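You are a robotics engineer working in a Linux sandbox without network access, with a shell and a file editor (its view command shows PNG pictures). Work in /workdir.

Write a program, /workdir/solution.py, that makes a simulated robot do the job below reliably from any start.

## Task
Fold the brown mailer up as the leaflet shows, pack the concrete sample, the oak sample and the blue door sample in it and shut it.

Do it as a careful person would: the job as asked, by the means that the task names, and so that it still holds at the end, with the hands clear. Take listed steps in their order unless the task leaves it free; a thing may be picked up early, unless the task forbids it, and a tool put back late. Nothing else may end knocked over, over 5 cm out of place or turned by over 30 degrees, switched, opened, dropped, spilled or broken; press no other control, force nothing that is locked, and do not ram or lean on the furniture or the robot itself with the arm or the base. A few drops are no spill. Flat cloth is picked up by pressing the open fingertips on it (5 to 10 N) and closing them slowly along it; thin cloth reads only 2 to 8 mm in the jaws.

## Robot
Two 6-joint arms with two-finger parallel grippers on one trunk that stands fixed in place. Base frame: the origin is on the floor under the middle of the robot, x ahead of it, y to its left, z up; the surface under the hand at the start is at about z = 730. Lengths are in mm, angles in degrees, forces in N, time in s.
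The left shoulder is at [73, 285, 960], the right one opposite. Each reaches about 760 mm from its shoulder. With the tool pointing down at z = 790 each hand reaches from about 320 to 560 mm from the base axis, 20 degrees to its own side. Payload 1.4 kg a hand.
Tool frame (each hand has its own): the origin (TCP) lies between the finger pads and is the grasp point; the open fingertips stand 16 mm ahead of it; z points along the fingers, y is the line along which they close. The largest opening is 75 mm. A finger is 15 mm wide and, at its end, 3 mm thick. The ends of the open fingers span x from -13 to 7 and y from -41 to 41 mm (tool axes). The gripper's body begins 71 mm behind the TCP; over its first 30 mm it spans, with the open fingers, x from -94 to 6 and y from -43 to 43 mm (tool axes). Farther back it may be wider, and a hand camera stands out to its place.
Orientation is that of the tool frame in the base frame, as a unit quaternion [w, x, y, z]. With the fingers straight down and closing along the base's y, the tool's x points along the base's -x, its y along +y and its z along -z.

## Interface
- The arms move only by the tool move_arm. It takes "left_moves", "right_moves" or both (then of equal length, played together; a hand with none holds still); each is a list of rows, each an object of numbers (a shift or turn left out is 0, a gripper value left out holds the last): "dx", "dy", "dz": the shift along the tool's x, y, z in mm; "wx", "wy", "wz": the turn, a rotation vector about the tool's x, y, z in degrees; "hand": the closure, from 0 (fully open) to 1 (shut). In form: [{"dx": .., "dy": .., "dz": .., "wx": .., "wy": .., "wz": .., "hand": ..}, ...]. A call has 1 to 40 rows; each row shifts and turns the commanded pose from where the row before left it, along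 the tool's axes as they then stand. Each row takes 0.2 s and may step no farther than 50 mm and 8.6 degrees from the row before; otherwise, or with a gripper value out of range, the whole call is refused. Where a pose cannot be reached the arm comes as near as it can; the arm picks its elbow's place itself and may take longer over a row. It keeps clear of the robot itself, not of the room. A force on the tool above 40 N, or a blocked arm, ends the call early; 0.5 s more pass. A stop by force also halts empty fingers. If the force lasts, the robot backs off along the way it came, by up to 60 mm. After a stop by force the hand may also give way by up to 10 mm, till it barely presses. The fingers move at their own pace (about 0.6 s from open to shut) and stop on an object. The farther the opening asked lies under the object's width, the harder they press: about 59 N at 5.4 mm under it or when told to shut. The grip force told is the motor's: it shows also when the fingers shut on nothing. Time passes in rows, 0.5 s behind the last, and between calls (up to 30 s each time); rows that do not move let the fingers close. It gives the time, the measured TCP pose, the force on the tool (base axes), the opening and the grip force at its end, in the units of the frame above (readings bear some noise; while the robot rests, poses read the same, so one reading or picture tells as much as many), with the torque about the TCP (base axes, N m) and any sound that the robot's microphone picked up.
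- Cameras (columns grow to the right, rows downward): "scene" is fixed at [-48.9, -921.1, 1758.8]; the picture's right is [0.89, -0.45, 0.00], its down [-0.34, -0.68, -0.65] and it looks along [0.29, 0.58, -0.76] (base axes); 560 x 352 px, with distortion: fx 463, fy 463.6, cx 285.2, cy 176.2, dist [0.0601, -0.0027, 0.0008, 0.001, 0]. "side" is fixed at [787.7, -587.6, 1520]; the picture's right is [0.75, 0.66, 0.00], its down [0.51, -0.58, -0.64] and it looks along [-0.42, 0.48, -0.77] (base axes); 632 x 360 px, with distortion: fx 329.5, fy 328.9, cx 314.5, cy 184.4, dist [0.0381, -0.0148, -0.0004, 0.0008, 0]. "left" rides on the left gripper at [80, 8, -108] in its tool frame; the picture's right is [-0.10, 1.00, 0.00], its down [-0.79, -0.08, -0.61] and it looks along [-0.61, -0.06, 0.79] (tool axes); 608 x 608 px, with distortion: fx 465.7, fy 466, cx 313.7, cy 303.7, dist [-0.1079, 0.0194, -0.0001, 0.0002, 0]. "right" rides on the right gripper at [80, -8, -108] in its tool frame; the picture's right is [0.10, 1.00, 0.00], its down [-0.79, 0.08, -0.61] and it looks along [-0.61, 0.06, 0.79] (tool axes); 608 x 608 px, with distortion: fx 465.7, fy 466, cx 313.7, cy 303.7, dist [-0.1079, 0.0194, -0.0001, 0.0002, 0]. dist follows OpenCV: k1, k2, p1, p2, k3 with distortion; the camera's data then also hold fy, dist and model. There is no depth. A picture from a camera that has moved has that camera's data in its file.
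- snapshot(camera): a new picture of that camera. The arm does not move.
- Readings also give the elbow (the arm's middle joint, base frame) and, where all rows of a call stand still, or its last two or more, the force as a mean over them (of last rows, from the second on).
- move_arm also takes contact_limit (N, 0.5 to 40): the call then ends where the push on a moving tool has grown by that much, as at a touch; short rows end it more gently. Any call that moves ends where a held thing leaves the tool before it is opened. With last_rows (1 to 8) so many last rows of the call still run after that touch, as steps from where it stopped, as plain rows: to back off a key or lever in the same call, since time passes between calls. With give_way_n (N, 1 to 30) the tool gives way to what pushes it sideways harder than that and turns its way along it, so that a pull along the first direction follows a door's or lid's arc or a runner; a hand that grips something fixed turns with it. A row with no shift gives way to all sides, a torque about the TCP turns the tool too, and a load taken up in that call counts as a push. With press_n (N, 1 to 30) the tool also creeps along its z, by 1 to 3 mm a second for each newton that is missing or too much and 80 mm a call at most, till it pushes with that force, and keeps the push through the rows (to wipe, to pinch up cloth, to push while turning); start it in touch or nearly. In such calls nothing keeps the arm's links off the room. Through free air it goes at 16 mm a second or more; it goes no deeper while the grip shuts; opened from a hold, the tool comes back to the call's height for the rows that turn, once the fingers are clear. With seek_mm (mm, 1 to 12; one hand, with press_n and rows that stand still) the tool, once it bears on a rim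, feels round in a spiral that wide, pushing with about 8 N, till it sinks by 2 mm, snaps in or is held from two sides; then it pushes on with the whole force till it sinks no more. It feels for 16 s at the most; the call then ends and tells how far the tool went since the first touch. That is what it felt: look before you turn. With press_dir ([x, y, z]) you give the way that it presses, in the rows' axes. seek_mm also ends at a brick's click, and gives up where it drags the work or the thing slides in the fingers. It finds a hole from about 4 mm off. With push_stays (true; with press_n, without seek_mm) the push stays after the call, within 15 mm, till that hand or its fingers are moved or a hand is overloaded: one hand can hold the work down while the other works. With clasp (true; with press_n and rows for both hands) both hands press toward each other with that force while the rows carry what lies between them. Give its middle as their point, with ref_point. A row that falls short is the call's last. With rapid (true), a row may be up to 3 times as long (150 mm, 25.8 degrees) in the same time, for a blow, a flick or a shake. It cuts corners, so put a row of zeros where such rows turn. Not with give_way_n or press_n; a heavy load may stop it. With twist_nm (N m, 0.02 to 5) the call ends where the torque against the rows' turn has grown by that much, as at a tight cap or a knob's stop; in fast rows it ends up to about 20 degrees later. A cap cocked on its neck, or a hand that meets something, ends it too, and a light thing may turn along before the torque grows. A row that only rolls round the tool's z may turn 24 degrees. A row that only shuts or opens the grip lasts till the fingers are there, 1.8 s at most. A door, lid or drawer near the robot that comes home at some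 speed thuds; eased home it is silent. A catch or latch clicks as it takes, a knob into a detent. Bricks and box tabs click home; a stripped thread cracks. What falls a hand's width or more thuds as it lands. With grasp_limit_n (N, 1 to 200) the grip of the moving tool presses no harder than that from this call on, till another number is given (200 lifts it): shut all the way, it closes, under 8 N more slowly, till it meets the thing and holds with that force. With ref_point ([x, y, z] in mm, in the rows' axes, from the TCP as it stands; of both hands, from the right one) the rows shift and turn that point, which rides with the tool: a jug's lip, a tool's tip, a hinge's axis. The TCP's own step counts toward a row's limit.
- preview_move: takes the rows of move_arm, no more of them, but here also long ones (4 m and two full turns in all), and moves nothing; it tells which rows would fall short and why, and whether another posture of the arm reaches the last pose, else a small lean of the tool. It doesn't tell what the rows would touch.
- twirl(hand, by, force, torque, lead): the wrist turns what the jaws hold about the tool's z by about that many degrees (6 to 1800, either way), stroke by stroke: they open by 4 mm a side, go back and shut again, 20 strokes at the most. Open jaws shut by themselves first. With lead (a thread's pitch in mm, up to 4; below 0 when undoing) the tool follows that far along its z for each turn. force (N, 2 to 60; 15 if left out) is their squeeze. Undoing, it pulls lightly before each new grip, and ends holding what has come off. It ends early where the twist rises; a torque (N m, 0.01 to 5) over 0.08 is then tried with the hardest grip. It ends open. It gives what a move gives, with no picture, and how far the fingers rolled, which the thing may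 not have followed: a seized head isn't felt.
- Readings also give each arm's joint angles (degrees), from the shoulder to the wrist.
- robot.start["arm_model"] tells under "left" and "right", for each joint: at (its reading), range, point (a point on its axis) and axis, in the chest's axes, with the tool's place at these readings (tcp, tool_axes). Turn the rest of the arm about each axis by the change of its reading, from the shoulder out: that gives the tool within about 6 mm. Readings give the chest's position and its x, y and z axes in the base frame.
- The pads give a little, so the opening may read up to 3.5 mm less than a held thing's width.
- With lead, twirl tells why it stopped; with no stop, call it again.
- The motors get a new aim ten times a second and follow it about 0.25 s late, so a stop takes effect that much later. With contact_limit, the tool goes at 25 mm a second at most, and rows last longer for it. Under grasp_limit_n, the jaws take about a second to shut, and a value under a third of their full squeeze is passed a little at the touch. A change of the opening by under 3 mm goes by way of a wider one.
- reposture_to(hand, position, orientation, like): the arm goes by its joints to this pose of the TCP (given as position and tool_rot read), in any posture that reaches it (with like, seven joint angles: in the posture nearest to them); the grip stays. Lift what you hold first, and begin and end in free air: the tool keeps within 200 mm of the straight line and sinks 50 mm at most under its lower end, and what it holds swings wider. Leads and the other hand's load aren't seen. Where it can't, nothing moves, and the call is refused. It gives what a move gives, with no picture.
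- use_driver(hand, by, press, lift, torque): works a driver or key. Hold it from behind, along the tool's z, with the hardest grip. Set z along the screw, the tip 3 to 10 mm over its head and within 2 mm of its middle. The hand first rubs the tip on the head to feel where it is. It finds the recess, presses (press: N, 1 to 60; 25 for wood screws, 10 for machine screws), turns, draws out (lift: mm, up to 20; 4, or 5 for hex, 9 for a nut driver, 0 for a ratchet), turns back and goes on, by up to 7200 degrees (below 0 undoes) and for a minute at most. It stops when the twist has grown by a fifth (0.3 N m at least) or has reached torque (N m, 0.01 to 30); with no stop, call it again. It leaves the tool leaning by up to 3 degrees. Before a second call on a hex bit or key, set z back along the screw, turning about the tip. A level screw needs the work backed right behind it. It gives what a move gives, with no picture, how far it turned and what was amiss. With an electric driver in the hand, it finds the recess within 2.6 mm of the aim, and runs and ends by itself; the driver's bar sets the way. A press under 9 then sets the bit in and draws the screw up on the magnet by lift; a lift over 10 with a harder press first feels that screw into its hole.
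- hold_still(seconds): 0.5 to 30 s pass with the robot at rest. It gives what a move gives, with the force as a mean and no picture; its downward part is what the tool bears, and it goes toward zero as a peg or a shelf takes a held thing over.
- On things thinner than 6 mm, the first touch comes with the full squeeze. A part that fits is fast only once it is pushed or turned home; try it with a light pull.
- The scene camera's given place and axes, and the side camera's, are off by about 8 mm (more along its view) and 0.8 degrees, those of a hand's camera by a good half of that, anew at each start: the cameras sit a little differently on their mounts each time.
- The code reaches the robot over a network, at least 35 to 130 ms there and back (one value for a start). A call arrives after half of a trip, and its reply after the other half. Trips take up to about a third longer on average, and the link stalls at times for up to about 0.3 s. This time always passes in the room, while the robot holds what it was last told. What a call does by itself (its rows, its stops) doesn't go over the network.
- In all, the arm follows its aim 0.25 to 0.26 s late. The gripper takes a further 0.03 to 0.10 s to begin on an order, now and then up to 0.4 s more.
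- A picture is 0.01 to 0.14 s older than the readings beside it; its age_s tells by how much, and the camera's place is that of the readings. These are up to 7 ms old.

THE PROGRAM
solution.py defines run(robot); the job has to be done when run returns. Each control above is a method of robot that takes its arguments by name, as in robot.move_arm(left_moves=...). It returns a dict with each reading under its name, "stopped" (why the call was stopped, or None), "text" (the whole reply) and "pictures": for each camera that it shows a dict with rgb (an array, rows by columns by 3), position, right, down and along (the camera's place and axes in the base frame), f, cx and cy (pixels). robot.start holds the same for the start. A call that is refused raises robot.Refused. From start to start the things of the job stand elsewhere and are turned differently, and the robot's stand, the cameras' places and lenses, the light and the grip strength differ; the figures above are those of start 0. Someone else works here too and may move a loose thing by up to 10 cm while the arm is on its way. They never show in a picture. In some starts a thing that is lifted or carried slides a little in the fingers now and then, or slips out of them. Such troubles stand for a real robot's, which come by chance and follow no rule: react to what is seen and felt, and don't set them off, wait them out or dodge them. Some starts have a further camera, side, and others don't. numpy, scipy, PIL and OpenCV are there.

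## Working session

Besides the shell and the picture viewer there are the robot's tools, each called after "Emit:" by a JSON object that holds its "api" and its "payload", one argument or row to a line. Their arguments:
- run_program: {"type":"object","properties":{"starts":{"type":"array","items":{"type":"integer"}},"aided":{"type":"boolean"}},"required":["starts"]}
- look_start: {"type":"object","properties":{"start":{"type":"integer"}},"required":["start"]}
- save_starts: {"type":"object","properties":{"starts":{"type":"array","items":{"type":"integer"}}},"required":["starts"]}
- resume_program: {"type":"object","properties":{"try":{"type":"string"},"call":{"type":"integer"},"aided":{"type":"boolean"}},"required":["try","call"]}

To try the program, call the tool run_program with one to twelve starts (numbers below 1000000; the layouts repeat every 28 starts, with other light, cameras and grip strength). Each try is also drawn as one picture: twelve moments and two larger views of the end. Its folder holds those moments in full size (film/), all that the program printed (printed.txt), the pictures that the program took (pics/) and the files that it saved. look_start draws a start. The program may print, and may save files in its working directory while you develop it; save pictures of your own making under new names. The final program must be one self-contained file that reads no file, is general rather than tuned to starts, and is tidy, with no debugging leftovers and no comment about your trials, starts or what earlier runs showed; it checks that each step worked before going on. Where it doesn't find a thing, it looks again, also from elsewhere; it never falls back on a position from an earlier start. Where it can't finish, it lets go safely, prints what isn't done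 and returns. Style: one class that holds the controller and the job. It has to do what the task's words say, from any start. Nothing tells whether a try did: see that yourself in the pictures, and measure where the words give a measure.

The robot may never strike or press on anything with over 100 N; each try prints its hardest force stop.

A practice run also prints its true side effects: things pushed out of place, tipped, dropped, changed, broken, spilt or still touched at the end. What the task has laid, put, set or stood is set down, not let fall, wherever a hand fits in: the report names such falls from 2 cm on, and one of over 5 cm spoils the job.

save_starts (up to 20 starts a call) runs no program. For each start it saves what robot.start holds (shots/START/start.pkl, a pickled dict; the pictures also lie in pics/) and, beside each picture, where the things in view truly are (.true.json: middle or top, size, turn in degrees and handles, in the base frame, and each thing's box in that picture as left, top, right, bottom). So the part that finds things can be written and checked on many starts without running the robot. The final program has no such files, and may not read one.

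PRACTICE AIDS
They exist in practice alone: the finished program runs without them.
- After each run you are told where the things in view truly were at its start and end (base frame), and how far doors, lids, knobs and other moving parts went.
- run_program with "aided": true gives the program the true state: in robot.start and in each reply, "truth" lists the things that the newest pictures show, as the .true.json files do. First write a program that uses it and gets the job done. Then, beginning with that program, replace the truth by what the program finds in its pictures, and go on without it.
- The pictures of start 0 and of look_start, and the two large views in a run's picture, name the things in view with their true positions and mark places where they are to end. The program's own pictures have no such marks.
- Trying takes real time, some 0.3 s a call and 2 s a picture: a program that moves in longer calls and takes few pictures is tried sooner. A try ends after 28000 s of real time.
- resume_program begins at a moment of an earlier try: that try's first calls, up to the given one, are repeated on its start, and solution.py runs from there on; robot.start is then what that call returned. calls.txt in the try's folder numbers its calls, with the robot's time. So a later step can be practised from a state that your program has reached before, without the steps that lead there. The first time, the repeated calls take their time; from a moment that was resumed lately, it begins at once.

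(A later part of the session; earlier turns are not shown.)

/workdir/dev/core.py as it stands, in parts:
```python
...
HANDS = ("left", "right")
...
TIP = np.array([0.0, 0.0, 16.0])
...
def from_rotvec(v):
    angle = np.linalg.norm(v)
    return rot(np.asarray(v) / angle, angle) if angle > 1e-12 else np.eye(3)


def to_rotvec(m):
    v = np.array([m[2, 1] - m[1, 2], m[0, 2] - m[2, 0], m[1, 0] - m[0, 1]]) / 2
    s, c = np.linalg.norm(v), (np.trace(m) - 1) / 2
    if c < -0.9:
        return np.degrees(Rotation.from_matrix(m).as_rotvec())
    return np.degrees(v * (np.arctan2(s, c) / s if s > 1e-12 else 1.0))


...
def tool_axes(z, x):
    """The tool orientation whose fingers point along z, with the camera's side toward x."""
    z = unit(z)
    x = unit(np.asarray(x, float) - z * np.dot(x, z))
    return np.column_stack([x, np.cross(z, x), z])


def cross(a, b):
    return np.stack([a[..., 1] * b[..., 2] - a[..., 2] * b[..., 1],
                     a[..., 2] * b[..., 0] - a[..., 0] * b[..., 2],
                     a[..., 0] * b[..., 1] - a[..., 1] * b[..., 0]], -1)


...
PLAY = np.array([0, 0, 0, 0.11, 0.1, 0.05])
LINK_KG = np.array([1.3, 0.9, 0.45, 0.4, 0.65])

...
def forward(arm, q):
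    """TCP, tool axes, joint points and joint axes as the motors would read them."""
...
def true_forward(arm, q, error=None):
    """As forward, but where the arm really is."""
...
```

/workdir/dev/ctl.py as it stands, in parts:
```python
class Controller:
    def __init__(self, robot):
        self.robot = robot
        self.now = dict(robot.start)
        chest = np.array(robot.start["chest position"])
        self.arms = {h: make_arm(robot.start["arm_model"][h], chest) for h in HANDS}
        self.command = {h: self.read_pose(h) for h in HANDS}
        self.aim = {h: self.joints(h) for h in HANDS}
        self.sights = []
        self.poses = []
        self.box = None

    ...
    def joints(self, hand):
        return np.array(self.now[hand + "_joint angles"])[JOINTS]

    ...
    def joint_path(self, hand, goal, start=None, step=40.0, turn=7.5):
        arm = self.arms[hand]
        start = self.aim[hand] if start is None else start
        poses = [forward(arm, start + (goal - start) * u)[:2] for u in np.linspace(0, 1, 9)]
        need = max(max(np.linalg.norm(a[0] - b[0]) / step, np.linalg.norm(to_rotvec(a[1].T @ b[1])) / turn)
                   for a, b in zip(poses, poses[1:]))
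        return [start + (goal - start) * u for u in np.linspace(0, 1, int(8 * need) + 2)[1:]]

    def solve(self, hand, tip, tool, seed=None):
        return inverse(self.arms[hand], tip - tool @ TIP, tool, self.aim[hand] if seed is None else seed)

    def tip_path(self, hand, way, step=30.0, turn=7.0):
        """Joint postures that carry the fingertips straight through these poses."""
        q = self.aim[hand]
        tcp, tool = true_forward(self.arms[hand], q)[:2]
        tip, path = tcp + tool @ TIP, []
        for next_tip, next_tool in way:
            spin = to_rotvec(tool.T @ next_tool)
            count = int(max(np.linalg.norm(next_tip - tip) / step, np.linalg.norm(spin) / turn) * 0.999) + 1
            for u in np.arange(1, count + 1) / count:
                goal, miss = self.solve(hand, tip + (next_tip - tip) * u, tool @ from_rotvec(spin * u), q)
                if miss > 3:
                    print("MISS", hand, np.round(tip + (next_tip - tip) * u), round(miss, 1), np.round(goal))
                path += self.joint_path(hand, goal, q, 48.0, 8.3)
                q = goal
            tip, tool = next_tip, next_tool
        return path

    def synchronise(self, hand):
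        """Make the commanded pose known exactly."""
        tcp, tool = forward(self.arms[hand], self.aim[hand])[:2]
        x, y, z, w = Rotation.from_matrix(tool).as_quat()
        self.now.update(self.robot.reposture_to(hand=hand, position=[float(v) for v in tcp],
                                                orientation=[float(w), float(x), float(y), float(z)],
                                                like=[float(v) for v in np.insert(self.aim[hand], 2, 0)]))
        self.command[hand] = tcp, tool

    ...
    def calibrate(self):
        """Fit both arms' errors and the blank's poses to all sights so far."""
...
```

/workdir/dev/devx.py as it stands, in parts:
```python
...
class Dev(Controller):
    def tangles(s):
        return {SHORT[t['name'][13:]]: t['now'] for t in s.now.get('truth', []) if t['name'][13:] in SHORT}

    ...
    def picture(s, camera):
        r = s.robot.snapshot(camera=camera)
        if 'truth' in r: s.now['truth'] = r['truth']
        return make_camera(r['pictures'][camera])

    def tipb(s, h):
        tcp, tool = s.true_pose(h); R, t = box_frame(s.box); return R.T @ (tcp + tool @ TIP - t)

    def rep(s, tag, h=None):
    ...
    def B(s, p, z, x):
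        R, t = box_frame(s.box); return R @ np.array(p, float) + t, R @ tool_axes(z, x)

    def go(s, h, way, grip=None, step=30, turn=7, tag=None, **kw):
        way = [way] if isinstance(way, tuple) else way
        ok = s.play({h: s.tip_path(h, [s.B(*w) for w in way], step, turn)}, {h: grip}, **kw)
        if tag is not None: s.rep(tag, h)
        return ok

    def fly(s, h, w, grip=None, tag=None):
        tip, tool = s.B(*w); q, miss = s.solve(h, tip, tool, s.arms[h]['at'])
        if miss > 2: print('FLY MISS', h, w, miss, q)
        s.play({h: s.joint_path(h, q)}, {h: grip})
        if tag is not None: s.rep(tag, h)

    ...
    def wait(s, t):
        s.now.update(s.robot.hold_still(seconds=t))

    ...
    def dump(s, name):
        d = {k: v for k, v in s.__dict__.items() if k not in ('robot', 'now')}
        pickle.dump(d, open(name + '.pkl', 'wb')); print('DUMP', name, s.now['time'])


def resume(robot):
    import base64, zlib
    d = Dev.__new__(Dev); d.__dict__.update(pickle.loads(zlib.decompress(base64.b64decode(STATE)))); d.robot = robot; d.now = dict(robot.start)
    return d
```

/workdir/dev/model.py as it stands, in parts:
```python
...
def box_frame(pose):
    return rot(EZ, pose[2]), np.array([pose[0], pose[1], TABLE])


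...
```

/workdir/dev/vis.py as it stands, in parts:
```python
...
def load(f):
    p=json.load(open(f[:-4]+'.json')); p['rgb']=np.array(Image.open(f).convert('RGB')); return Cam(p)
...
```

```bash
cd /workdir; cat dev/devx.py; cat dev/build.py; cat dev/e4.py; cat dev/mont.py; cat runs/006_start1/printed.txt
```

```text
import pickle, time, os
np.set_printoptions(suppress=True, linewidth=200, precision=1)
SHORT = {'front wall': 'front', 'back wall': 'back', 'lid': 'lid', 'tuck flap': 'tuck'}
for _s in ('left', 'right'):
    for _a, _b in (('front ear', 'front ear'), ('back ear', 'back ear'), ('outer wall', 'outer'), ('wall top', 'top'), ('inner wall', 'inner'), ('lid wing', 'wing')):
        SHORT[_s + ' ' + _a] = _s + ' ' + _b
DOWN = tool_axes([0, 0, -1], [-1, 0, 0])
NOM = {'': (0, 0), ' back wall': (98, 0), ' front wall': (-98, 0), ' left back ear': (96.5, 127.7), ' right back ear': (96.5, -127.7), ' left front ear': (-96.6, 127.7), ' right front ear': (-96.6, -127.7), ' left inner wall': (0, 219.2), ' right inner wall': (0, -219.2), ' left outer wall': (0, 140), ' right outer wall': (0, -140), ' lid': (194.3, 0)}


class Dev(Controller):
    def tangles(s):
        return {SHORT[t['name'][13:]]: t['now'] for t in s.now.get('truth', []) if t['name'][13:] in SHORT}

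    def tbox(s):
        for t in s.now.get('truth', []):
            if t['name'] == 'brown mailer': return np.array([t['centre'][0], t['centre'][1], (t['yaw'] + 270) % 360 - 180]), t['centre'][2], t['tilt']

    def picture(s, camera):
        r = s.robot.snapshot(camera=camera)
        if 'truth' in r: s.now['truth'] = r['truth']
        return make_camera(r['pictures'][camera])

    def tipb(s, h):
        tcp, tool = s.true_pose(h); R, t = box_frame(s.box); return R.T @ (tcp + tool @ TIP - t)

    def rep(s, tag, h=None):
        o = [tag, 't%.0f' % s.now['time']]
        for h in ([h] if h else HANDS):
            tcp, tool = true_forward(s.arms[h], s.aim[h])[:2]; R, t = box_frame(s.box)
            o += [h[0], s.tipb(h), 'e', s.tipb(h) - R.T @ (tcp + tool @ TIP - t), 'F', R.T @ s.now[h + '_contact_force'], 'w', s.now[h + '_grip_width']]
        a = {k.replace('left', 'L').replace('right', 'R').replace(' ', ''): round(v) for k, v in s.tangles().items() if abs(v) > 0.7}
        tb = s.tbox()
        print(*o, ' '.join('%s=%d' % kv for kv in a.items()), *(() if tb is None else (tb[0] - s.box, tb[1], tb[2])), s.now.get('stopped') or '', *[l for l in s.now['text'].split('\n') if 'sound' in l or 'heard' in l or 'click' in l])

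    def B(s, p, z, x):
        R, t = box_frame(s.box); return R @ np.array(p, float) + t, R @ tool_axes(z, x)

    def go(s, h, way, grip=None, step=30, turn=7, tag=None, **kw):
        way = [way] if isinstance(way, tuple) else way
        ok = s.play({h: s.tip_path(h, [s.B(*w) for w in way], step, turn)}, {h: grip}, **kw)
        if tag is not None: s.rep(tag, h)
        return ok

    def fly(s, h, w, grip=None, tag=None):
        tip, tool = s.B(*w); q, miss = s.solve(h, tip, tool, s.arms[h]['at'])
        if miss > 2: print('FLY MISS', h, w, miss, q)
        s.play({h: s.joint_path(h, q)}, {h: grip})
        if tag is not None: s.rep(tag, h)

    def home(s, hands=HANDS, grip=1):
        s.play({h: s.joint_path(h, s.solve(h, np.array([290, 300 if h == 'left' else -300, 990.]), DOWN, s.arms[h]['at'])[0]) for h in hands}, {h: grip for h in hands})

    def wait(s, t):
        s.now.update(s.robot.hold_still(seconds=t))

    def devcal(s, n=7):
        s.box = s.tbox()[0]; s.poses = [s.box.copy()]; rng = np.random.default_rng(1)
        s.home()
        for h in HANDS: s.synchronise(h)
        for h, sg in (('right', -1), ('left', 1)):
            K = s.arms[h]; k = 0
            while k < n:
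                p = np.array([rng.uniform(250, 520), rng.uniform(-380, 80) if h == 'right' else rng.uniform(-200, 150), rng.uniform(785, 900)])
                az = np.degrees(np.arctan2(p[1] - sg * 300, p[0] - 60))
                R = rot(EZ, az) @ rot(EY, -rng.uniform(-10, 45)) @ rot(EX, rng.uniform(-30, 30)) @ rot(EZ, -85 + 170 * k / (n - 1)) @ DOWN
                q, e1 = inverse(K, p, R, s.aim[h], forward)
                if e1 > .5 or (q < K['range'][:, 0] + 8).any() or (q > K['range'][:, 1] - 8).any() or q[2] < 20: continue
                cam = p + R @ [80, 0, -108]; v = R @ unit([-.3, 0, .95]); hit = cam + v * (733 - cam[2]) / v[2]
                if v[2] > -.5 or np.linalg.norm(hit[:2] - s.box[:2] - [60, 0]) > 190 or cam[2] < 900 or cam[0] < 210: continue
                path = s.joint_path(h, q)
                if min(forward(K, w)[0][2] for w in path) < 775: continue
                s.play({h: path + [q]}); k += 1
                if s.sight(h, (50, 40, 25, 14, 8, 5, 3, 3)): s.calibrate()
            s.home([h])
        print('cal', s.box, s.tbox(), [(x['match'], round(x['miss'], 1)) for x in s.sights]); print(s.arms['left']['error']); print(s.arms['right']['error'])

    def dump(s, name):
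        d = {k: v for k, v in s.__dict__.items() if k not in ('robot', 'now')}
        pickle.dump(d, open(name + '.pkl', 'wb')); print('DUMP', name, s.now['time'])


def resume(robot):
    import base64, zlib
    d = Dev.__new__(Dev); d.__dict__.update(pickle.loads(zlib.decompress(base64.b64decode(STATE)))); d.robot = robot; d.now = dict(robot.start)
    return d
import sys,base64,zlib,os
os.chdir('/workdir/dev')
src=''.join(open(f).read() for f in ['core.py','model.py','ctl.py','devx.py',sys.argv[1]])
if len(sys.argv)>2: src+='\nSTATE=%r\n'%base64.b64encode(zlib.compress(open(sys.argv[2],'rb').read())).decode()
compile(src,'s','exec'); open('/workdir/solution.py','w').write(src)


def run(robot):
    d = resume(robot); d.sights.pop(7); d.calibrate(); d.calibrate(); print(d.box); print(d.arms['left']['error']); print(d.arms['right']['error'])
    Z = [0.2, -0.5, -0.85]; X = [-0.3, 1, 0]
    d.fly('left', ([10, 50, 80], Z, X)); d.go('left', [([10, 50, 10], Z, X), ([10, 50, -8], Z, X)], step=10, tag='hold')
    a = np.radians(45); Z = [0, np.sin(a), -np.cos(a)]; X = [-1, 0, 0]
    d.fly('right', ([92, -175, 60], Z, X))
    d.go('right', ([92, -168, 6], Z, X), tag='above'); d.picture('right'); d.picture('scene')
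    for z in (2, 0, -2): d.go('right', ([92, -168, z], Z, X), tag='down')
    for y in (-160, -157, -154, -151): d.go('right', ([92, y, -1], Z, X), step=3, tag='in')
    d.picture('right')
    for ang in (5, 10, 20, 30, 45, 60):
        r = 52; t = np.radians(ang)
        d.go('right', ([92, -100 - r * np.cos(t), r * np.sin(t)], Z, X), step=3, tag='arc %d' % ang)
    d.picture('right'); d.picture('scene')
    d.go('right', ([92, -160, 60], Z, X), step=10, tag='off'); d.wait(5); d.rep('wait', 'right')
    d.picture('right'); d.dump('s')
import sys
from PIL import Image, ImageDraw
def mont(files,out,cols=3,scale=1.0):
    ims=[Image.open(f).convert('RGB') for f in files]
    ims=[i.resize((int(i.width*scale),int(i.height*scale)),Image.LANCZOS) for i in ims]
    w=max(i.width for i in ims); rows=[ims[k:k+cols] for k in range(0,len(ims),cols)]
    H=sum(max(i.height for i in r) for r in rows)
    W=Image.new('RGB',(w*min(cols,len(ims)),H)); y=0;k=0
    for r in rows:
        for j,i in enumerate(r):
            W.paste(i,(j*w,y)); ImageDraw.Draw(W).text((j*w+3,y+2),files[k].split('/')[-1],fill=(255,255,0)); k+=1
        y+=max(i.height for i in r)
    W.save(out)
if __name__=='__main__':
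    mont(sys.argv[4:],sys.argv[1],int(sys.argv[2]),float(sys.argv[3]))
[ 301.  -240.9    6.9]
[ 0.5 -0.3 -0.1 -0.2  1.8  2.2 -0.4  0.1  0.   0.5 -3.2  0.5 -0.1 -0.6 -0.  -0.5 -1.  -4.7  0.   0.   0.   0.4  0.6  0.1]
[  0.7  -0.3   0.3  -3.9   1.6  -3.9   0.4  -0.1   0.1   1.8  -5.1  -0.6   0.1  -0.3   0.  -14.3   2.9   3.1   0.    0.    0.    0.2   0.7   0.1]
hold t60 l [10.2 46.5  3.3] e [ 0.2 -3.5 11.3] F [-1.5  4.5 16.9] w 0.0  [ 1.  -4.1  0.1] 731.0 0 
FLY MISS right ([92, -175, 60], [0, np.float64(0.7071067811865475), np.float64(-0.7071067811865476)], [-1, 0, 0]) 10.354313723984998 [-29.   66.   55.6  86.5  52.9 -37.8]
MISS right [ 413. -397.  736.] 3.0 [-28.  76.  49.  86.  53. -39.]
above t63 r [  91.1 -167.8    6.8] e [-0.5 -0.4  1.2] F [-4.2  3.   0.9] w 0.0  [ 2.  -4.1  0.1] 731.0 0 
down t65 r [  91.2 -168.     3.1] e [-0.5 -0.5  1.4] F [-1.6  1.3  1.8] w 0.0  [ 2.  -4.1  0.1] 731.0 0 
down t66 r [  90.8 -168.2    2.6] e [-0.9 -0.7  2.9] F [-2.1  1.3  3.5] w 0.0  [ 2.  -4.1  0.1] 731.0 0 
down t66 r [  90.8 -168.1    2.6] e [-0.9 -0.5  4.9] F [ 0.2 -0.   4.1] w 0.0  [ 2.  -5.1  0.1] 731.0 0 
in t68 r [  91.3 -162.8    2.5] e [-0.6 -2.9  3.5] F [-1.6 -2.3  4.1] w 0.0  [ 2.  -5.1  0.1] 731.0 0 
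in t68 r [  90.9 -161.2    2.5] e [-1.1 -4.2  3.5] F [ 1.9 -6.3  5.4] w 0.0  [ 2.  -5.1  0.1] 731.0 0 
in t69 r [  91.1 -160.7    2.9] e [-0.9 -6.7  3.9] F [ 2.5 -9.9  7.4] w 0.0  [ 2.  -5.1  0.1] 731.0 0 
in t70 r [  90.7 -160.1    2.1] e [-1.3 -9.1  3.1] F [ 0.4 -9.7  9.5] w 0.0  [ 2.  -5.1  0.1] 731.0 0 
arc 5 t71 r [  90.9 -160.2    2.9] e [-1.1 -8.4 -1.6] F [  2.3 -10.6   5.1] w 0.0  [ 2.  -5.1  0.1] 731.0 0 
arc 10 t72 r [  91.3 -160.7    3.4] e [-0.7 -9.5 -5.6] F [ 2.1 -7.1  0.4] w 0.0  [ 2.  -5.1  0.1] 731.0 0 
arc 20 t74 r [  90.7 -151.1   15.4] e [-1.3 -2.3 -2.4] F [ 0.3 -1.5 -1.1] w 0.0  [ 2.  -5.1  0.1] 731.0 0 
arc 30 t75 r [  90.7 -145.8   24.3] e [-1.3 -0.7 -1.7] F [ 1.6 -0.6 -1.3] w 0.0  [ 2.  -5.1  0.1] 731.0 0 
arc 45 t76 r [  90.5 -136.5   35.8] e [-1.5  0.2 -0.9] F [-1.5  0.8 -0.8] w 0.0  [ 2.  -5.1  0.1] 731.0 0 
arc 60 t78 r [  90.2 -126.7   44.6] e [-1.8 -0.7 -0.5] F [ 2.2 -2.7 -0.9] w 0.0  [ 2.  -5.1  0.1] 731.0 0 
MISS right [ 411. -380.  786.] 4.1 [-27.  66.  57.  86.  52. -37.]
MISS right [ 412. -389.  790.] 6.7 [-28.  66.  57.  86.  52. -37.]
off t80 r [  92.1 -159.3   58.9] e [ 0.7 -0.5  0.1] F [-2.4  2.1  0.1] w 0.0  [ 2.  -5.1  0.1] 731.0 0 
wait t86 r [  91.4 -158.9   59. ] e [ 0.  -0.2  0.2] F [ 3.4 -2.8 -1.7] w 0.0  [ 2.  -5.1  0.1] 731.0 0 
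DUMP s 85.5
```

```bash
cd /workdir; python dev/mont.py /tmp/m.png 3 0.8 runs/006_start1/pics/048_right.png runs/006_start1/pics/058_right.png runs/006_start1/pics/066_right.png runs/006_start1/pics/049_scene.png runs/006_start1/pics/067_scene.png; ls start0/pics shots/0; cat shots/0/pics/000_scene.true.json | head -c 5000
```

```text
shots/0:
pics
start.pkl

start0/pics:
000_left.json
000_left.png
000_right.json
000_right.png
000_scene.json
000_scene.png
000_side.json
000_side.png
{"time_s": 0.0, "things": [{"name": "brown mailer", "centre": [299.0, -319.0, 731.0], "size": [206.0, 123.0, 3.0], "yaw": -90.0, "tilt": 0, "foot_top_z": [730.0, 733.0], "box": [256, 201, 334, 277]}, {"name": "concrete sample", "centre": [238.0, 81.0, 738.0], "size": [48.0, 75.0, 16.0], "yaw": -58.0, "tilt": 0, "foot_top_z": [730.0, 746.0], "box": [203, 137, 229, 160]}, {"name": "brown mailer inside", "top": [303.0, -319.0, 733.0], "size": [162.0, 96.0], "yaw": -90.0}, {"name": "oak sample", "centre": [533.0, 192.0, 738.0], "size": [48.0, 75.0, 16.0], "yaw": 119.0, "tilt": 0, "foot_top_z": [730.0, 746.0], "box": [272, 95, 280, 109]}, {"name": "blue door sample", "centre": [241.0, -21.0, 738.0], "size": [48.0, 75.0, 16.0], "yaw": -65.0, "tilt": 0, "foot_top_z": [730.0, 746.0], "box": [216, 157, 245, 182]}, {"name": "brown mailer left inner wall", "centre": [299.0, -100.0, 731.0], "handles": [[299.0, -72.0, 731.0]], "moves": "turns", "axis": [1.0, 0.0, 0.0], "pivot": [299.0, -136.0, 731.0], "now": 0.0, "shut_open": [90.0, 0.0], "box": [237, 167, 282, 197]}, {"name": "brown mailer left wall top", "centre": [299.0, -140.0, 731.0], "moves": "turns", "axis": [1.0, 0.0, 0.0], "pivot": [299.0, -143.0, 731.0], "now": 0.0, "shut_open": [90.0, 0.0], "box": [246, 183, 283, 199]}, {"name": "brown mailer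 left outer wall", "centre": [299.0, -179.0, 731.0], "moves": "turns", "axis": [1.0, 0.0, 0.0], "pivot": [299.0, -216.0, 731.0], "now": 0.0, "shut_open": [90.0, 0.0], "box": [245, 183, 296, 217]}, {"name": "brown mailer left front ear", "centre": [202.0, -192.0, 731.0], "handles": [[206.0, -170.0, 731.0]], "moves": "turns", "axis": [1.0, 0.0, 0.0], "pivot": [200.0, -220.0, 731.0], "now": -0.0, "shut_open": [90.0, 0.0], "box": [234, 205, 256, 224]}, {"name": "brown mailer front wall", "centre": [201.0, -319.0, 731.0], "moves": "turns", "axis": [0.0, 1.0, 0.0], "pivot": [237.0, -319.0, 731.0], "now": 0.0, "shut_open": [90.0, 0.0], "box": [243, 219, 292, 288]}, {"name": "brown mailer left back ear", "centre": [395.0, -192.0, 731.0], "handles": [[391.0, -170.0, 731.0]], "moves": "turns", "axis": [1.0, 0.0, 0.0], "pivot": [397.0, -220.0, 731.0], "now": 0.0, "shut_open": [90.0, 0.0], "box": [288, 182, 318, 201]}, {"name": "brown mailer back wall", "centre": [397.0, -320.0, 731.0], "moves": "turns", "axis": [0.0, -1.0, 0.0], "pivot": [360.0, -319.0, 731.0], "now": -0.0, "shut_open": [90.0, 0.0], "box": [296, 192, 357, 256]}, {"name": "brown mailer right outer wall", "centre": [299.0, -459.0, 731.0], "moves": "turns", "axis": [-1.0, 0.0, 0.0], "pivot": [299.0, -423.0, 731.0], "now": 0.0, "shut_open": [90.0, 0.0], "box": [292, 257, 350, 301]}, {"name": "brown mailer right front ear", "centre": [202.0, -447.0, 731.0], "handles": [[206.0, -469.0, 731.0]], "moves": "turns", "axis": [-1.0, 0.0, 0.0], "pivot": [200.0, -419.0, 731.0], "now": -0.0, "shut_open": [90.0, 0.0], "box": [267, 276, 301, 305]}, {"name": "brown mailer right back ear", "centre": [395.0, -447.0, 731.0], "handles": [[391.0, -469.0, 731.0]], "moves": "turns", "axis": [-1.0, 0.0, 0.0], "pivot": [397.0, -419.0, 731.0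], "now": 0.0, "shut_open": [90.0, 0.0], "box": [335, 245, 364, 272]}, {"name": "brown mailer lid", "centre": [493.0, -320.0, 731.0], "moves": "turns", "axis": [0.0, -1.0, 0.0], "pivot": [433.0, -320.0, 731.0], "now": -0.0, "shut_open": [90.0, 0.0], "box": [320, 179, 393, 243]}]}
```

View /tmp/m.png

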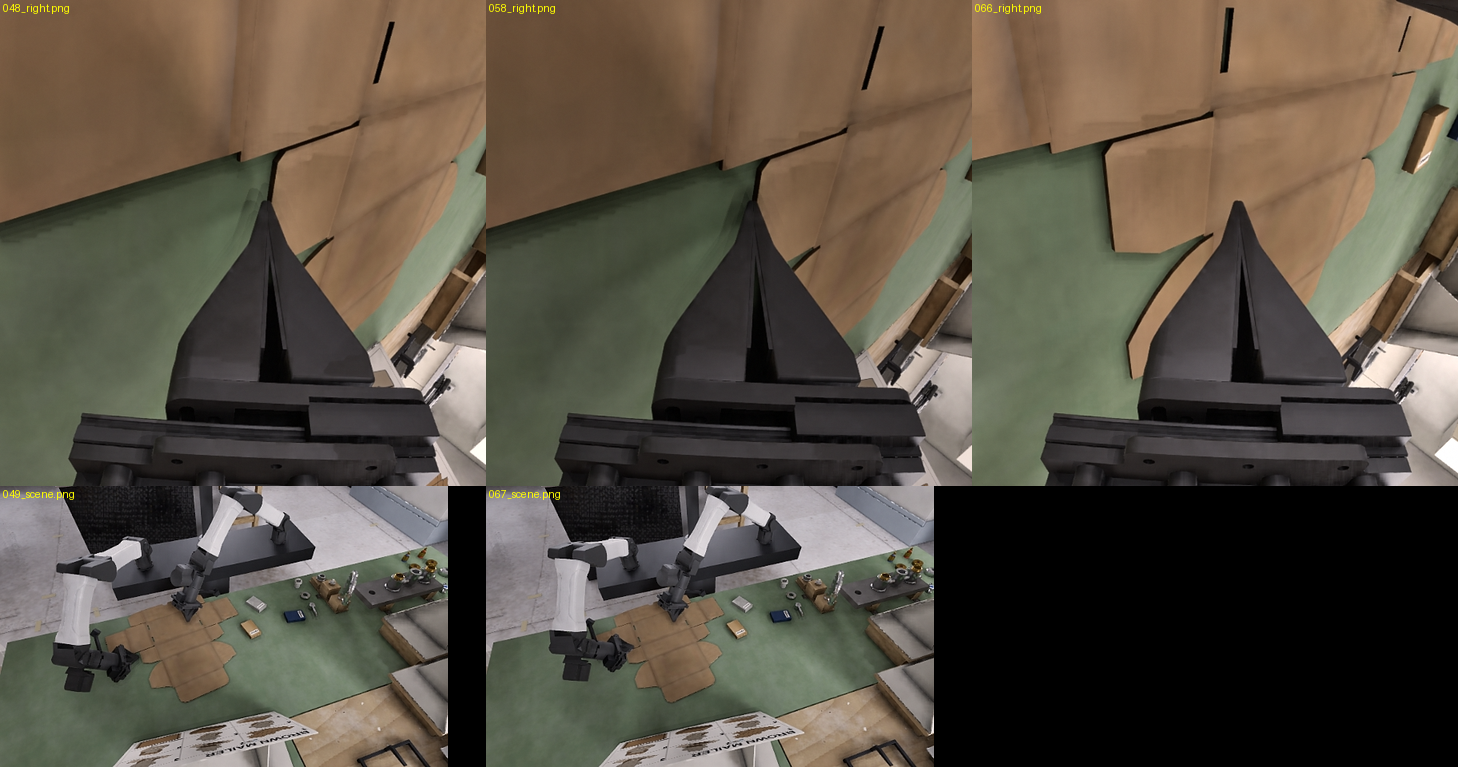

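```bash
cd /workdir/dev; python - <<'E'
s=open('devx.py').read()
s=s.replace('''    def B(s, p, z, x):
        R, t = box_frame(s.box); return R @ np.array(p, float) + t, R @ tool_axes(z, x)
''','''    def B(s, p, z, x, off=(0, 0, 0)):
        R, t = box_frame(s.box); T = R @ tool_axes(z, x); s.off = np.array(off, float); return R @ np.array(p, float) + t - T @ s.off, T
''')
s=s.replace("return R.T @ (tcp + tool @ TIP - t)\n","return R.T @ (tcp + tool @ (TIP + s.offs.get(h, 0)) - t)\n")
s=s.replace("s.tipb(h) - R.T @ (tcp + tool @ TIP - t)","s.tipb(h) - R.T @ (tcp + tool @ (TIP + s.offs.get(h, 0)) - t)")
s=s.replace("        if tag is not None: s.rep(tag, h)\n        return ok","        s.offs[h] = s.off\n        if tag is not None: s.rep(tag, h)\n        return ok")
s=s.replace("class Dev(Controller):\n","""class Dev(Controller):
    offs = {}; LOG = []

    def play(s, paths, grips=None, **kw):
        ok = Controller.play(s, paths, grips, **kw)
        if ok: s.LOG.append({h: (s.aim[h].copy(), s.joints(h), s.now[h + '_contact_force'], s.now[h + '_ft_torque']) for h in HANDS})
        return ok

""")
s=s.replace("pickle.dump(d, open(name + '.pkl', 'wb'));","pickle.dump(d, open(name + '.pkl', 'wb')); pickle.dump(s.LOG, open('log.pkl', 'wb'));")
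open('devx.py','w').write(s)
E
cat > e5.py <<'E'


def run(robot):
    d = resume(robot); d.sights.pop(7); d.calibrate(); d.calibrate()
    Z = [0.2, -0.5, -0.85]; X = [-0.3, 1, 0]
    d.fly('left', ([10, 50, 80], Z, X)); d.go('left', [([10, 50, 10], Z, X), ([10, 50, 3], Z, X), ([10, 53.5, -8], Z, X)], step=10, tag='hold')
    a = np.radians(25); Z = [0, np.sin(a), -np.cos(a)]; X = [-1, 0, 0]; O = (2, -15, 0)
    d.fly('right', ([92, -175, 60], Z, X, O), grip=0.6)
    d.go('right', ([92, -166, 6], Z, X, O), tag='above'); d.picture('right'); d.picture('scene')
    for z in (2, 0, -2): d.go('right', ([92, -166, z], Z, X, O), tag='down')
    for y in (-158, -155, -152, -149): d.go('right', ([92, y, -1], Z, X, O), step=3, tag='in')
    d.picture('right')
    for ang in (2, 4, 7, 10, 15, 20, 30, 45):
        r = 50; t = np.radians(ang)
        d.go('right', ([92, -100 - r * np.cos(t), r * np.sin(t)], Z, X, O), step=3, tag='arc %d' % ang)
    d.picture('right'); d.picture('scene')
    d.go('right', ([92, -175, 40], Z, X, O), step=10, tag='off'); d.wait(5); d.rep('wait', 'right')
    d.picture('right'); d.dump('s')
E
python build.py e5.py ../runs/005_start1/cal.pkl
```

```text
(no output)
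```

Emit:
{"api": "resume_program", "payload": {
  "try": "005_start1",
  "call": 33,
  "aided": true
}}

```text
start 1: the program ran to its end; ended at 86 s after 27 calls; force stops 0; side effects: sample mailer is still touched; picture: runs/007_start1/film.png
truly, at the start (base frame, mm): brown mailer middle [300.0, -241.0, 731.0], turned -83.0 degrees; concrete sample middle [301.0, 103.0, 738.0], turned 117.0 degrees; brown mailer inside top [304.0, -241.0, 733.0], turned -83.0 degrees; oak sample middle [421.0, 29.0, 738.0], turned 101.0 degrees; blue door sample middle [414.0, 224.0, 738.0], turned 171.0 degrees; brown mailer left inner wall middle [274.0, -24.0, 731.0], turned to 0.0 degrees (shut 90.0, open 0.0); brown mailer left wall top middle [278.0, -63.0, 731.0], turned to 0.0 degrees (shut 90.0, open 0.0); brown mailer left outer wall middle [283.0, -102.0, 731.0], turned to 0.0 degrees (shut 90.0, open 0.0); brown mailer back wall middle [398.0, -229.0, 731.0], turned to 0.0 degrees (shut 90.0, open 0.0); brown mailer left back ear middle [381.0, -103.0, 731.0], turned to 0.0 degrees (shut 90.0, open 0.0); brown mailer front wall middle [203.0, -253.0, 731.0], turned to -0.0 degrees (shut 90.0, open 0.0); brown mailer right outer wall middle [318.0, -380.0, 731.0], turned to 0.0 degrees (shut 90.0, open 0.0); brown mailer right back ear middle [412.0, -356.0, 731.0], turned to 0.0 degrees (shut 90.0, open 0.0); brown mailer right front ear middle [220.0, -380.0, 731.0], turned to 0.0 degrees (shut 90.0, open 0.0); brown mailer left lid wing middle [479.0, -99.0, 731.0], turned to 0.0 degrees (shut 90.0, open 0.0); brown mailer left front ear middle [189.0, -126.0, 731.0], turned to 0.0 degrees (shut 90.0, open 0.0)
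truly, at the end (base frame, mm): brown mailer middle [302.0, -243.0, 731.0], turned -83.0 degrees; concrete sample middle [301.0, 103.0, 738.0], turned 117.0 degrees; brown mailer inside top [305.0, -243.0, 733.0], turned -83.0 degrees; oak sample middle [421.0, 29.0, 738.0], turned 101.0 degrees; blue door sample middle [414.0, 224.0, 738.0], turned 171.0 degrees; brown mailer right back ear middle [413.0, -358.0, 732.0], turned to 1.3 degrees (shut 90.0, open 0.0); brown mailer left outer wall middle [284.0, -104.0, 731.0], turned to 0.0 degrees (shut 90.0, open 0.0); brown mailer right wall top middle [324.0, -422.0, 732.0], turned to -0.0 degrees (shut 90.0, open 0.0); brown mailer back wall middle [399.0, -231.0, 731.0], turned to 0.0 degrees (shut 90.0, open 0.0); brown mailer right outer wall middle [319.0, -382.0, 732.0], turned to 0.0 degrees (shut 90.0, open 0.0); brown mailer left back ear middle [382.0, -105.0, 732.0], turned to 0.0 degrees (shut 90.0, open 0.0); brown mailer front wall middle [205.0, -255.0, 732.0], turned to 0.0 degrees (shut 90.0, open 0.0); brown mailer left wall top middle [279.0, -65.0, 732.0], turned to -0.0 degrees (shut 90.0, open 0.0); brown mailer right inner wall middle [329.0, -461.0, 732.0], turned to -0.0 degrees (shut 90.0, open 0.0); brown mailer left front ear middle [190.0, -128.0, 732.0], turned to 0.0 degrees (shut 90.0, open 0.0); brown mailer right lid wing middle [509.0, -338.0, 732.0], turned to -0.0 degrees (shut 90.0, open 0.0)
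truly, parts that move: brown mailer left inner wall turns from 90 (shut) to 0 (open) degrees: 0 at the start, 0 to 0 on the way, -0 at the end; brown mailer left wall top turns from 90 (shut) to 0 (open) degrees: 0 at the start, 0 to 0 on the way, -0 at the end; brown mailer left outer wall turns from 90 (shut) to 0 (open) degrees: 0 at the start, 0 to 0 on the way, 0 at the end; brown mailer back wall turns from 90 (shut) to 0 (open) degrees: 0 at the start, 0 to 0 on the way, 0 at the end; brown mailer left back ear turns from 90 (shut) to 0 (open) degrees: 0 at the start, 0 to 0 on the way, 0 at the end; brown mailer front wall turns from 90 (shut) to 0 (open) degrees: -0 at the start, -0 to -0 on the way, 0 at the end; brown mailer right outer wall turns from 90 (shut) to 0 (open) degrees: 0 at the start, 0 to 0 on the way, 0 at the end; brown mailer right back ear turns from 90 (shut) to 0 (open) degrees: 0 at the start, 0 to 1.8 on the way, 1.3 at the end
hold t60 l [ 9.6 50.3  2.8] e [-0.4 -3.2 10.7] F [-2.9  7.3 16.1] w 0.0  [-0.  -1.1  0.1] 731.0 0 
above t64 r [  92.4 -167.1    6.7] e [ 0.4 -1.1  0.7] F [-0.9 -0.3  1.8] w 29.9  [-0.  -2.1  0.1] 731.0 0 
down t65 r [  92.2 -166.8    2.7] e [ 0.2 -0.8  0.7] F [-1.2  0.1  2.1] w 29.9  [-0.  -2.1  0.1] 731.0 0 
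down t66 r [  91.9 -167.1    2.5] e [-0.1 -1.1  2.5] F [-1.8  0.   2.9] w 29.9  [-0.  -2.1  0.1] 731.0 0 
down t66 r [  92.1 -167.1    2.4] e [ 0.1 -1.1  4.4] F [-0.9 -0.2  6.1] w 29.7  [-0.  -2.1  0.1] 731.0 0 
in t68 r [  92.1 -165.8    2. ] e [ 0.2 -7.8  3. ] F [ 2.2 -6.5  9.3] w 30.0  [-0.  -2.1  0.1] 731.0 0 
in t69 r [  92.  -165.4    2.2] e [  0.  -10.4   3.2] F [ 2.7 -6.7  9.9] w 30.0  [-0.  -2.1  0.1] 731.0 0 
in t70 r [  91.7 -164.9    2. ] e [ -0.2 -12.9   3. ] F [ 1.6 -7.6  9.7] w 30.1  [-0.  -2.1  0.1] 731.0 0 
in t71 r [  91.7 -164.7    1.9] e [ -0.3 -15.7   2.9] F [ 2.  -8.9 11.8] w 30.1  [-0.  -2.1  0.1] 731.0 0 
arc 2 t72 r [  92.1 -160.5    2.5] e [  0.1 -10.5   0.7] F [-0.2 -3.3  5.6] w 30.0  [-0.  -2.1  0.1] 731.0 0 
arc 4 t72 r [  92.7 -156.3    3. ] e [ 0.7 -6.4 -0.5] F [ 2.  -3.8  0.8] w 30.0  [-0.  -2.1  0.1] 731.0 0 
arc 7 t73 r [  92.6 -156.3    3.3] e [ 0.6 -6.7 -2.8] F [ 1.9 -3.6 -0.5] w 30.1  [-0.  -2.1  0.1] 731.0 0 
arc 10 t74 r [  92.9 -156.6    5.3] e [ 0.9 -7.4 -3.4] F [-0.3 -3.2 -0.9] w 30.1 Rbackear=2 [-0.  -2.1  0.1] 731.0 0 
arc 15 t75 r [  91.3 -150.7   11.4] e [-0.7 -2.4 -1.5] F [ 2.  -0.7 -0.7] w 29.9 Rbackear=1 [-0.  -2.1  0.1] 731.0 0 
arc 20 t76 r [  90.9 -149.6   15.9] e [-1.1 -2.6 -1.2] F [ 3.6 -1.4 -1.6] w 29.9 Rbackear=1 [-0.  -2.1  0.1] 731.0 0 
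arc 30 t77 r [  91.5 -145.3   23.3] e [-0.5 -2.  -1.7] F [ 0.5 -1.  -0.9] w 29.9 Rbackear=1 [-0.  -2.1  0.1] 731.0 0 
arc 45 t79 r [  91.6 -137.6   33.5] e [-0.4 -2.2 -1.8] F [ 1.3 -0.6 -1.8] w 29.9 Rbackear=1 [-0.  -2.1  0.1] 731.0 0 
off t81 r [  92.3 -173.3   41.2] e [0.3 1.7 1.2] F [-2.6  1.7  0.6] w 29.9 Rbackear=1 [-0.  -2.1  0.1] 731.0 0 
wait t86 r [  92.5 -173.6   40.8] e [0.5 1.4 0.8] F [-0.6  1.4 -0.1] w 29.9 Rbackear=1 [ 1.  -2.1  0.1] 731.0 0 
DUMP s 86.2
```

```bash
cd /workdir/dev; cat > k1.py <<'E'
exec(open('core.py').read())
import pickle,sys
np.set_printoptions(suppress=True,linewidth=200,precision=2)
run=sys.argv[1]
S=pickle.load(open(f'../runs/{run}/s.pkl','rb')); L=pickle.load(open(f'../runs/{run}/log.pkl','rb'))
for h in HANDS:
    print(h)
    for l in L:
        aim,q,F,M=l[h]
        tcp,tool,P,A=forward(S['arms'][h],q)
        tau=cross(A,tcp-P)@np.array(F)/1000+A@np.array(M)
        print(aim-q,tau,np.array(F))
E
python k1.py 007_start1
```

```text
left
[ 0.08  0.57 -0.41 -0.35 -0.04 -0.27] [-0.33 -0.01  0.89  0.79  0.08  0.01] [-1.2  3.7  1. ]
[-0.07  1.29  0.07 -0.65 -0.07 -0.31] [ 0.16 -6.62 -1.96  0.32 -0.01  0.02] [-3.8  6.9 16.1]
[-0.17  1.29  0.07 -0.55 -0.07 -0.31] [ 0.11 -6.58 -1.89  0.36 -0.01  0.03] [-3.8  7.1 16.1]
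[-0.17  1.29  0.07 -0.55 -0.07 -0.31] [-0.05 -6.79 -2.22  0.19  0.04  0.01] [-3.1  6.4 16.2]
[-0.17  1.29  0.07 -0.55 -0.07 -0.31] [ 0.18 -7.22 -2.43  0.14 -0.04  0.05] [-3.6  6.4 17.1]
[-0.17  1.29  0.07 -0.55 -0.07 -0.31] [ 0.25 -6.99 -2.52  0.01 -0.06  0.05] [-3.3  5.5 16.3]
[-0.17  1.29  0.07 -0.55 -0.07 -0.31] [ 0.38 -7.09 -2.63 -0.04 -0.09  0.04] [-3.4  5.2 16.4]
[-0.17  1.29  0.07 -0.55 -0.07 -0.31] [ 0.37 -6.63 -2.29  0.08 -0.07  0.01] [-3.5  5.5 15.6]
[-0.07  1.29  0.07 -0.55 -0.07 -0.31] [ 0.17 -6.67 -2.18  0.17  0.05  0.01] [-3.5  6.1 15.9]
[-0.17  1.29  0.07 -0.55 -0.07 -0.31] [ 0.07 -6.94 -2.34  0.12  0.03  0.02] [-3.3  6.2 16.4]
[-0.17  1.29  0.07 -0.45 -0.07 -0.31] [ 0.36 -7.08 -2.69 -0.12 -0.07  0.05] [-3.3  5.  16.2]
[-0.17  1.29  0.07 -0.45 -0.07 -0.31] [ 0.46 -7.66 -2.52  0.17 -0.1   0.06] [-4.4  6.8 18.2]
[-0.17  1.29  0.07 -0.45 -0.07 -0.31] [ 0.65 -7.33 -2.51  0.07 -0.17  0.05] [-4.4  6.1 17.2]
[-0.17  1.29  0.07 -0.45 -0.07 -0.31] [ 0.18 -7.7  -2.63  0.09 -0.02 -0.02] [-3.7  6.8 18.1]
[-0.17  1.29  0.07 -0.45 -0.07 -0.31] [ 0.35 -7.41 -2.61  0.03 -0.1   0.01] [-3.7  6.1 17.3]
[-0.17  1.29  0.07 -0.45 -0.07 -0.31] [ 0.36 -7.11 -2.53  0.02 -0.1   0.05] [-3.6  5.7 16.6]
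[-0.17  1.29  0.07 -0.45 -0.07 -0.31] [ 0.47 -6.95 -2.55 -0.03 -0.11 -0.  ] [-3.5  5.2 16.1]
[-0.17  1.29  0.07 -0.45 -0.07 -0.31] [ 0.14 -7.47 -2.91 -0.18 -0.01  0.01] [-2.9  5.2 17. ]
[-0.17  1.19  0.07 -0.45 -0.07 -0.31] [ 0.6  -7.2  -2.61 -0.03 -0.13  0.01] [-3.9  5.4 16.7]
[-0.17  1.19  0.07 -0.45 -0.07 -0.31] [-0.02 -6.54 -1.87  0.36  0.06  0.01] [-3.6  7.2 16. ]
right
[-0.03  0.21 -0.5   0.42 -0.02  0.05] [ 0.06 -0.05  0.17  0.18 -0.04 -0.  ] [-0.8  0.2  0. ]
[-0.03  0.21 -0.5   0.42 -0.02  0.05] [-0.03  0.06  0.13  0.06 -0.02  0.  ] [-0.3 -0.1 -0.3]
[-0.02  0.53 -0.5   0.05 -0.36 -0.27] [-0.01  0.01  0.38  0.39  0.02  0.04] [-1.5  0.4  0.6]
[ 0.06  0.09  0.04 -0.02 -0.08  0.16] [-0.22 -0.44  0.06  0.37  0.06  0.04] [-0.9 -0.4  1.8]
[ 0.06  0.08  0.19 -0.26 -0.07  0.16] [-0.07 -0.54  0.09  0.41  0.02  0.01] [-1.2  0.   2.1]
[ 0.16  0.23  0.21 -0.43 -0.07  0.16] [-0.2  -0.7   0.18  0.61  0.1   0.04] [-1.8 -0.2  2.9]
[ 0.16  0.47  0.23 -0.7  -0.07  0.16] [-0.12 -2.01 -0.54  0.71 -0.09  0.05] [-0.9 -0.3  6.1]
[ 0.37  0.69  0.05  0.   -1.27  0.42] [-1.91 -4.33 -2.97 -0.31  0.49 -0.11] [ 3.  -6.2  9.3]
[ 0.32  0.58  0.38 -0.15 -2.04  0.49] [-1.87 -4.61 -3.19 -0.34  0.52 -0.13] [ 3.5 -6.3  9.9]
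[ 0.37  0.78  0.1   0.3  -2.61  0.76] [-2.34 -4.46 -3.03 -0.3   0.79 -0.2 ] [ 2.5 -7.4  9.7]
[ 0.63  0.68  0.4   0.05 -3.08  1.04] [-2.7  -5.33 -3.58 -0.28  0.85 -0.21] [ 3.1 -8.6 11.8]
[ 0.21  0.52 -0.11  0.66 -2.36  0.72] [-1.1  -2.25 -1.21  0.17  0.46 -0.05] [ 0.2 -3.3  5.6]
[ 0.12  0.4  -0.22  0.79 -1.46  0.53] [-1.05 -0.93 -1.26 -0.64  0.38 -0.11] [ 2.4 -3.5  0.8]
[ 0.16  0.15 -0.3   1.21 -1.47  0.56] [-1.01 -0.48 -1.07 -0.76  0.39 -0.13] [ 2.3 -3.3 -0.5]
[ 0.2   0.09 -0.27  1.22 -1.48  0.61] [-1.1   0.04 -0.32 -0.37  0.58 -0.17] [ 0.1 -3.2 -0.9]
[ 0.12 -0.02 -0.27  0.39 -0.4   0.33] [ 0.04 -0.17 -0.64 -0.52  0.02 -0.05] [ 2.1 -0.4 -0.7]
[ 0.27  0.05 -0.11  0.19 -0.33  0.3 ] [-0.11 -0.18 -1.11 -0.98  0.04 -0.05] [ 3.7 -1.  -1.6]
[ 0.21 -0.24  0.17  0.03 -0.22  0.27] [-0.3   0.11 -0.21 -0.31  0.17 -0.04] [ 0.6 -0.9 -0.9]
[ 0.27 -0.19  0.07  0.09 -0.11  0.28] [-0.06  0.35 -0.26 -0.49  0.08 -0.05] [ 1.4 -0.4 -1.8]
[-0.14  0.25 -0.17  0.01  0.14 -0.28] [ 0.2   0.26  0.86  0.69 -0.08  0.09] [-2.8  1.4  0.6]
```

```bash
cd /workdir/dev; python - <<'E'
s=open('core.py').read()
s=s.replace("LINK_KG =","SOFTNESS = 1 / np.array([5.0, 5.2, 5.0, 0.36, 0.3, 0.22])\nLINK_KG =")
open('core.py','w').write(s)
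s=open('ctl.py').read()
a=s.index("    def tip_path"); b=s.index("    def synchronise")
s=s[:a]+'''    def tip_path(self, hand, way, step=30.0, turn=7.0):
        """Joint postures that carry the fingertips straight through these poses, pushing with these forces."""
        arm, q = self.arms[hand], self.aim[hand]
        rest = q - self.lean[hand]
        tcp, tool = true_forward(arm, rest)[:2]
        tip, push, path = tcp + tool @ TIP, self.push[hand], []
        for next_tip, next_tool, next_push in way:
            spin = to_rotvec(tool.T @ next_tool)
            count = int(max(np.linalg.norm(next_tip - tip) / step, np.linalg.norm(spin) / turn,
                            np.linalg.norm(next_push - push) / 4) * 0.999) + 1
            for u in np.arange(1, count + 1) / count:
                place = tip + (next_tip - tip) * u
                rest, miss = self.solve(hand, place, tool @ from_rotvec(spin * u), rest)
                if miss > 3:
                    print("MISS", hand, np.round(place), round(miss, 1), np.round(rest))
                points, axes = true_forward(arm, rest)[2:]
                torque = cross(axes, place - points) @ (push + (next_push - push) * u) / 1000
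                self.lean[hand] = torque * (SOFTNESS + arm["error"][18:24])
                path += self.joint_path(hand, rest + self.lean[hand], q, 48.0, 8.3)
                q = path[-1]
            tip, tool, push = next_tip, next_tool, next_push
        self.push[hand] = push
        return path

'''+s[b:]
s=s.replace("        self.sights = []\n","        self.lean = {h: np.zeros(6) for h in HANDS}\n        self.push = {h: np.zeros(3) for h in HANDS}\n        self.sights = []\n")
open('ctl.py','w').write(s)
s=open('devx.py').read()
s=s.replace("def B(s, p, z, x, off=(0, 0, 0)):","def B(s, p, z, x, off=(0, 0, 0), push=(0, 0, 0)):").replace("+ t - T @ s.off, T\n","+ t - T @ s.off, T, R @ np.array(push, float)\n")
s=s.replace("tip, tool = s.B(*w); q, miss","tip, tool, _ = s.B(*w); q, miss")
s=s.replace("d.robot = robot; d.now = dict(robot.start)\n","d.robot = robot; d.now = dict(robot.start)\n    if 'lean' not in d.__dict__: d.lean = {h: np.zeros(6) for h in HANDS}; d.push = {h: np.zeros(3) for h in HANDS}\n")
s=s.replace("tcp, tool = true_forward(s.arms[h], s.aim[h])[:2]; R, t = box_frame(s.box)","tcp, tool = true_forward(s.arms[h], s.aim[h] - s.lean[h])[:2]; R, t = box_frame(s.box)")
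s=s.replace("a = {k.replace('left', 'L').replace('right', 'R').replace(' ', ''): round(v) for k, v in s.tangles().items() if abs(v) > 0.7}","a = {k.replace('left', 'L').replace('right', 'R').replace(' ', ''): round(v) for k, v in s.tangles().items() if abs(v) > 0.5}")
open('devx.py','w').write(s)
E
cat > e6.py <<'E'


def run(robot):
    d = resume(robot); d.sights.pop(7); d.calibrate(); d.calibrate()
    Z = [0.2, -0.5, -0.85]; X = [-0.3, 1, 0]; N = (0, 0, 0)
    d.fly('left', ([10, 50, 80], Z, X)); d.go('left', [([10, 50, 10], Z, X), ([10, 50, 3], Z, X), ([10, 50, 3], Z, X, N, (0, 0, -15))], step=10, tag='hold')
    a = np.radians(15); Z = [0, np.sin(a), -np.cos(a)]; X = [-1, 0, 0]; O = (2, -15, 0)
    d.fly('right', ([92, -175, 60], Z, X, O), grip=0.6)
    d.go('right', ([92, -164, 6], Z, X, O), tag='above'); d.picture('right'); d.picture('scene')
    d.go('right', ([92, -164, 1], Z, X, O, (0, 0, -3)), tag='down')
    z0 = d.tipb('right')[2]
    d.go('right', ([92, -164, z0], Z, X, O, (0, 0, -0.5)), tag='light')
    d.go('right', ([92, -156, z0], Z, X, O, (0, 0, -0.5)), step=3, tag='in')
    d.go('right', ([92, -156, z0], Z, X, O, (0, 4, -0.5)), step=3, tag='in')
    d.go('right', ([92, -156, z0], Z, X, O, (0, 8, -0.5)), step=3, tag='in')
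    d.picture('right')
    for ang in (2, 4, 7, 10, 15, 20, 30, 45):
        r = 56.4; t = np.radians(ang)
        d.go('right', ([92, -100 - r * np.cos(t), z0 + r * np.sin(t)], Z, X, O, (0, 8 * np.cos(t), -8 * np.sin(t))), step=3, tag='arc %d' % ang)
    d.picture('right'); d.picture('scene')
    d.go('right', ([92, -175, 40], Z, X, O), step=10, tag='off'); d.wait(5); d.rep('wait', 'right')
    d.picture('right'); d.dump('s')
E
python build.py e6.py ../runs/005_start1/cal.pkl
```

```text
(no output)
```

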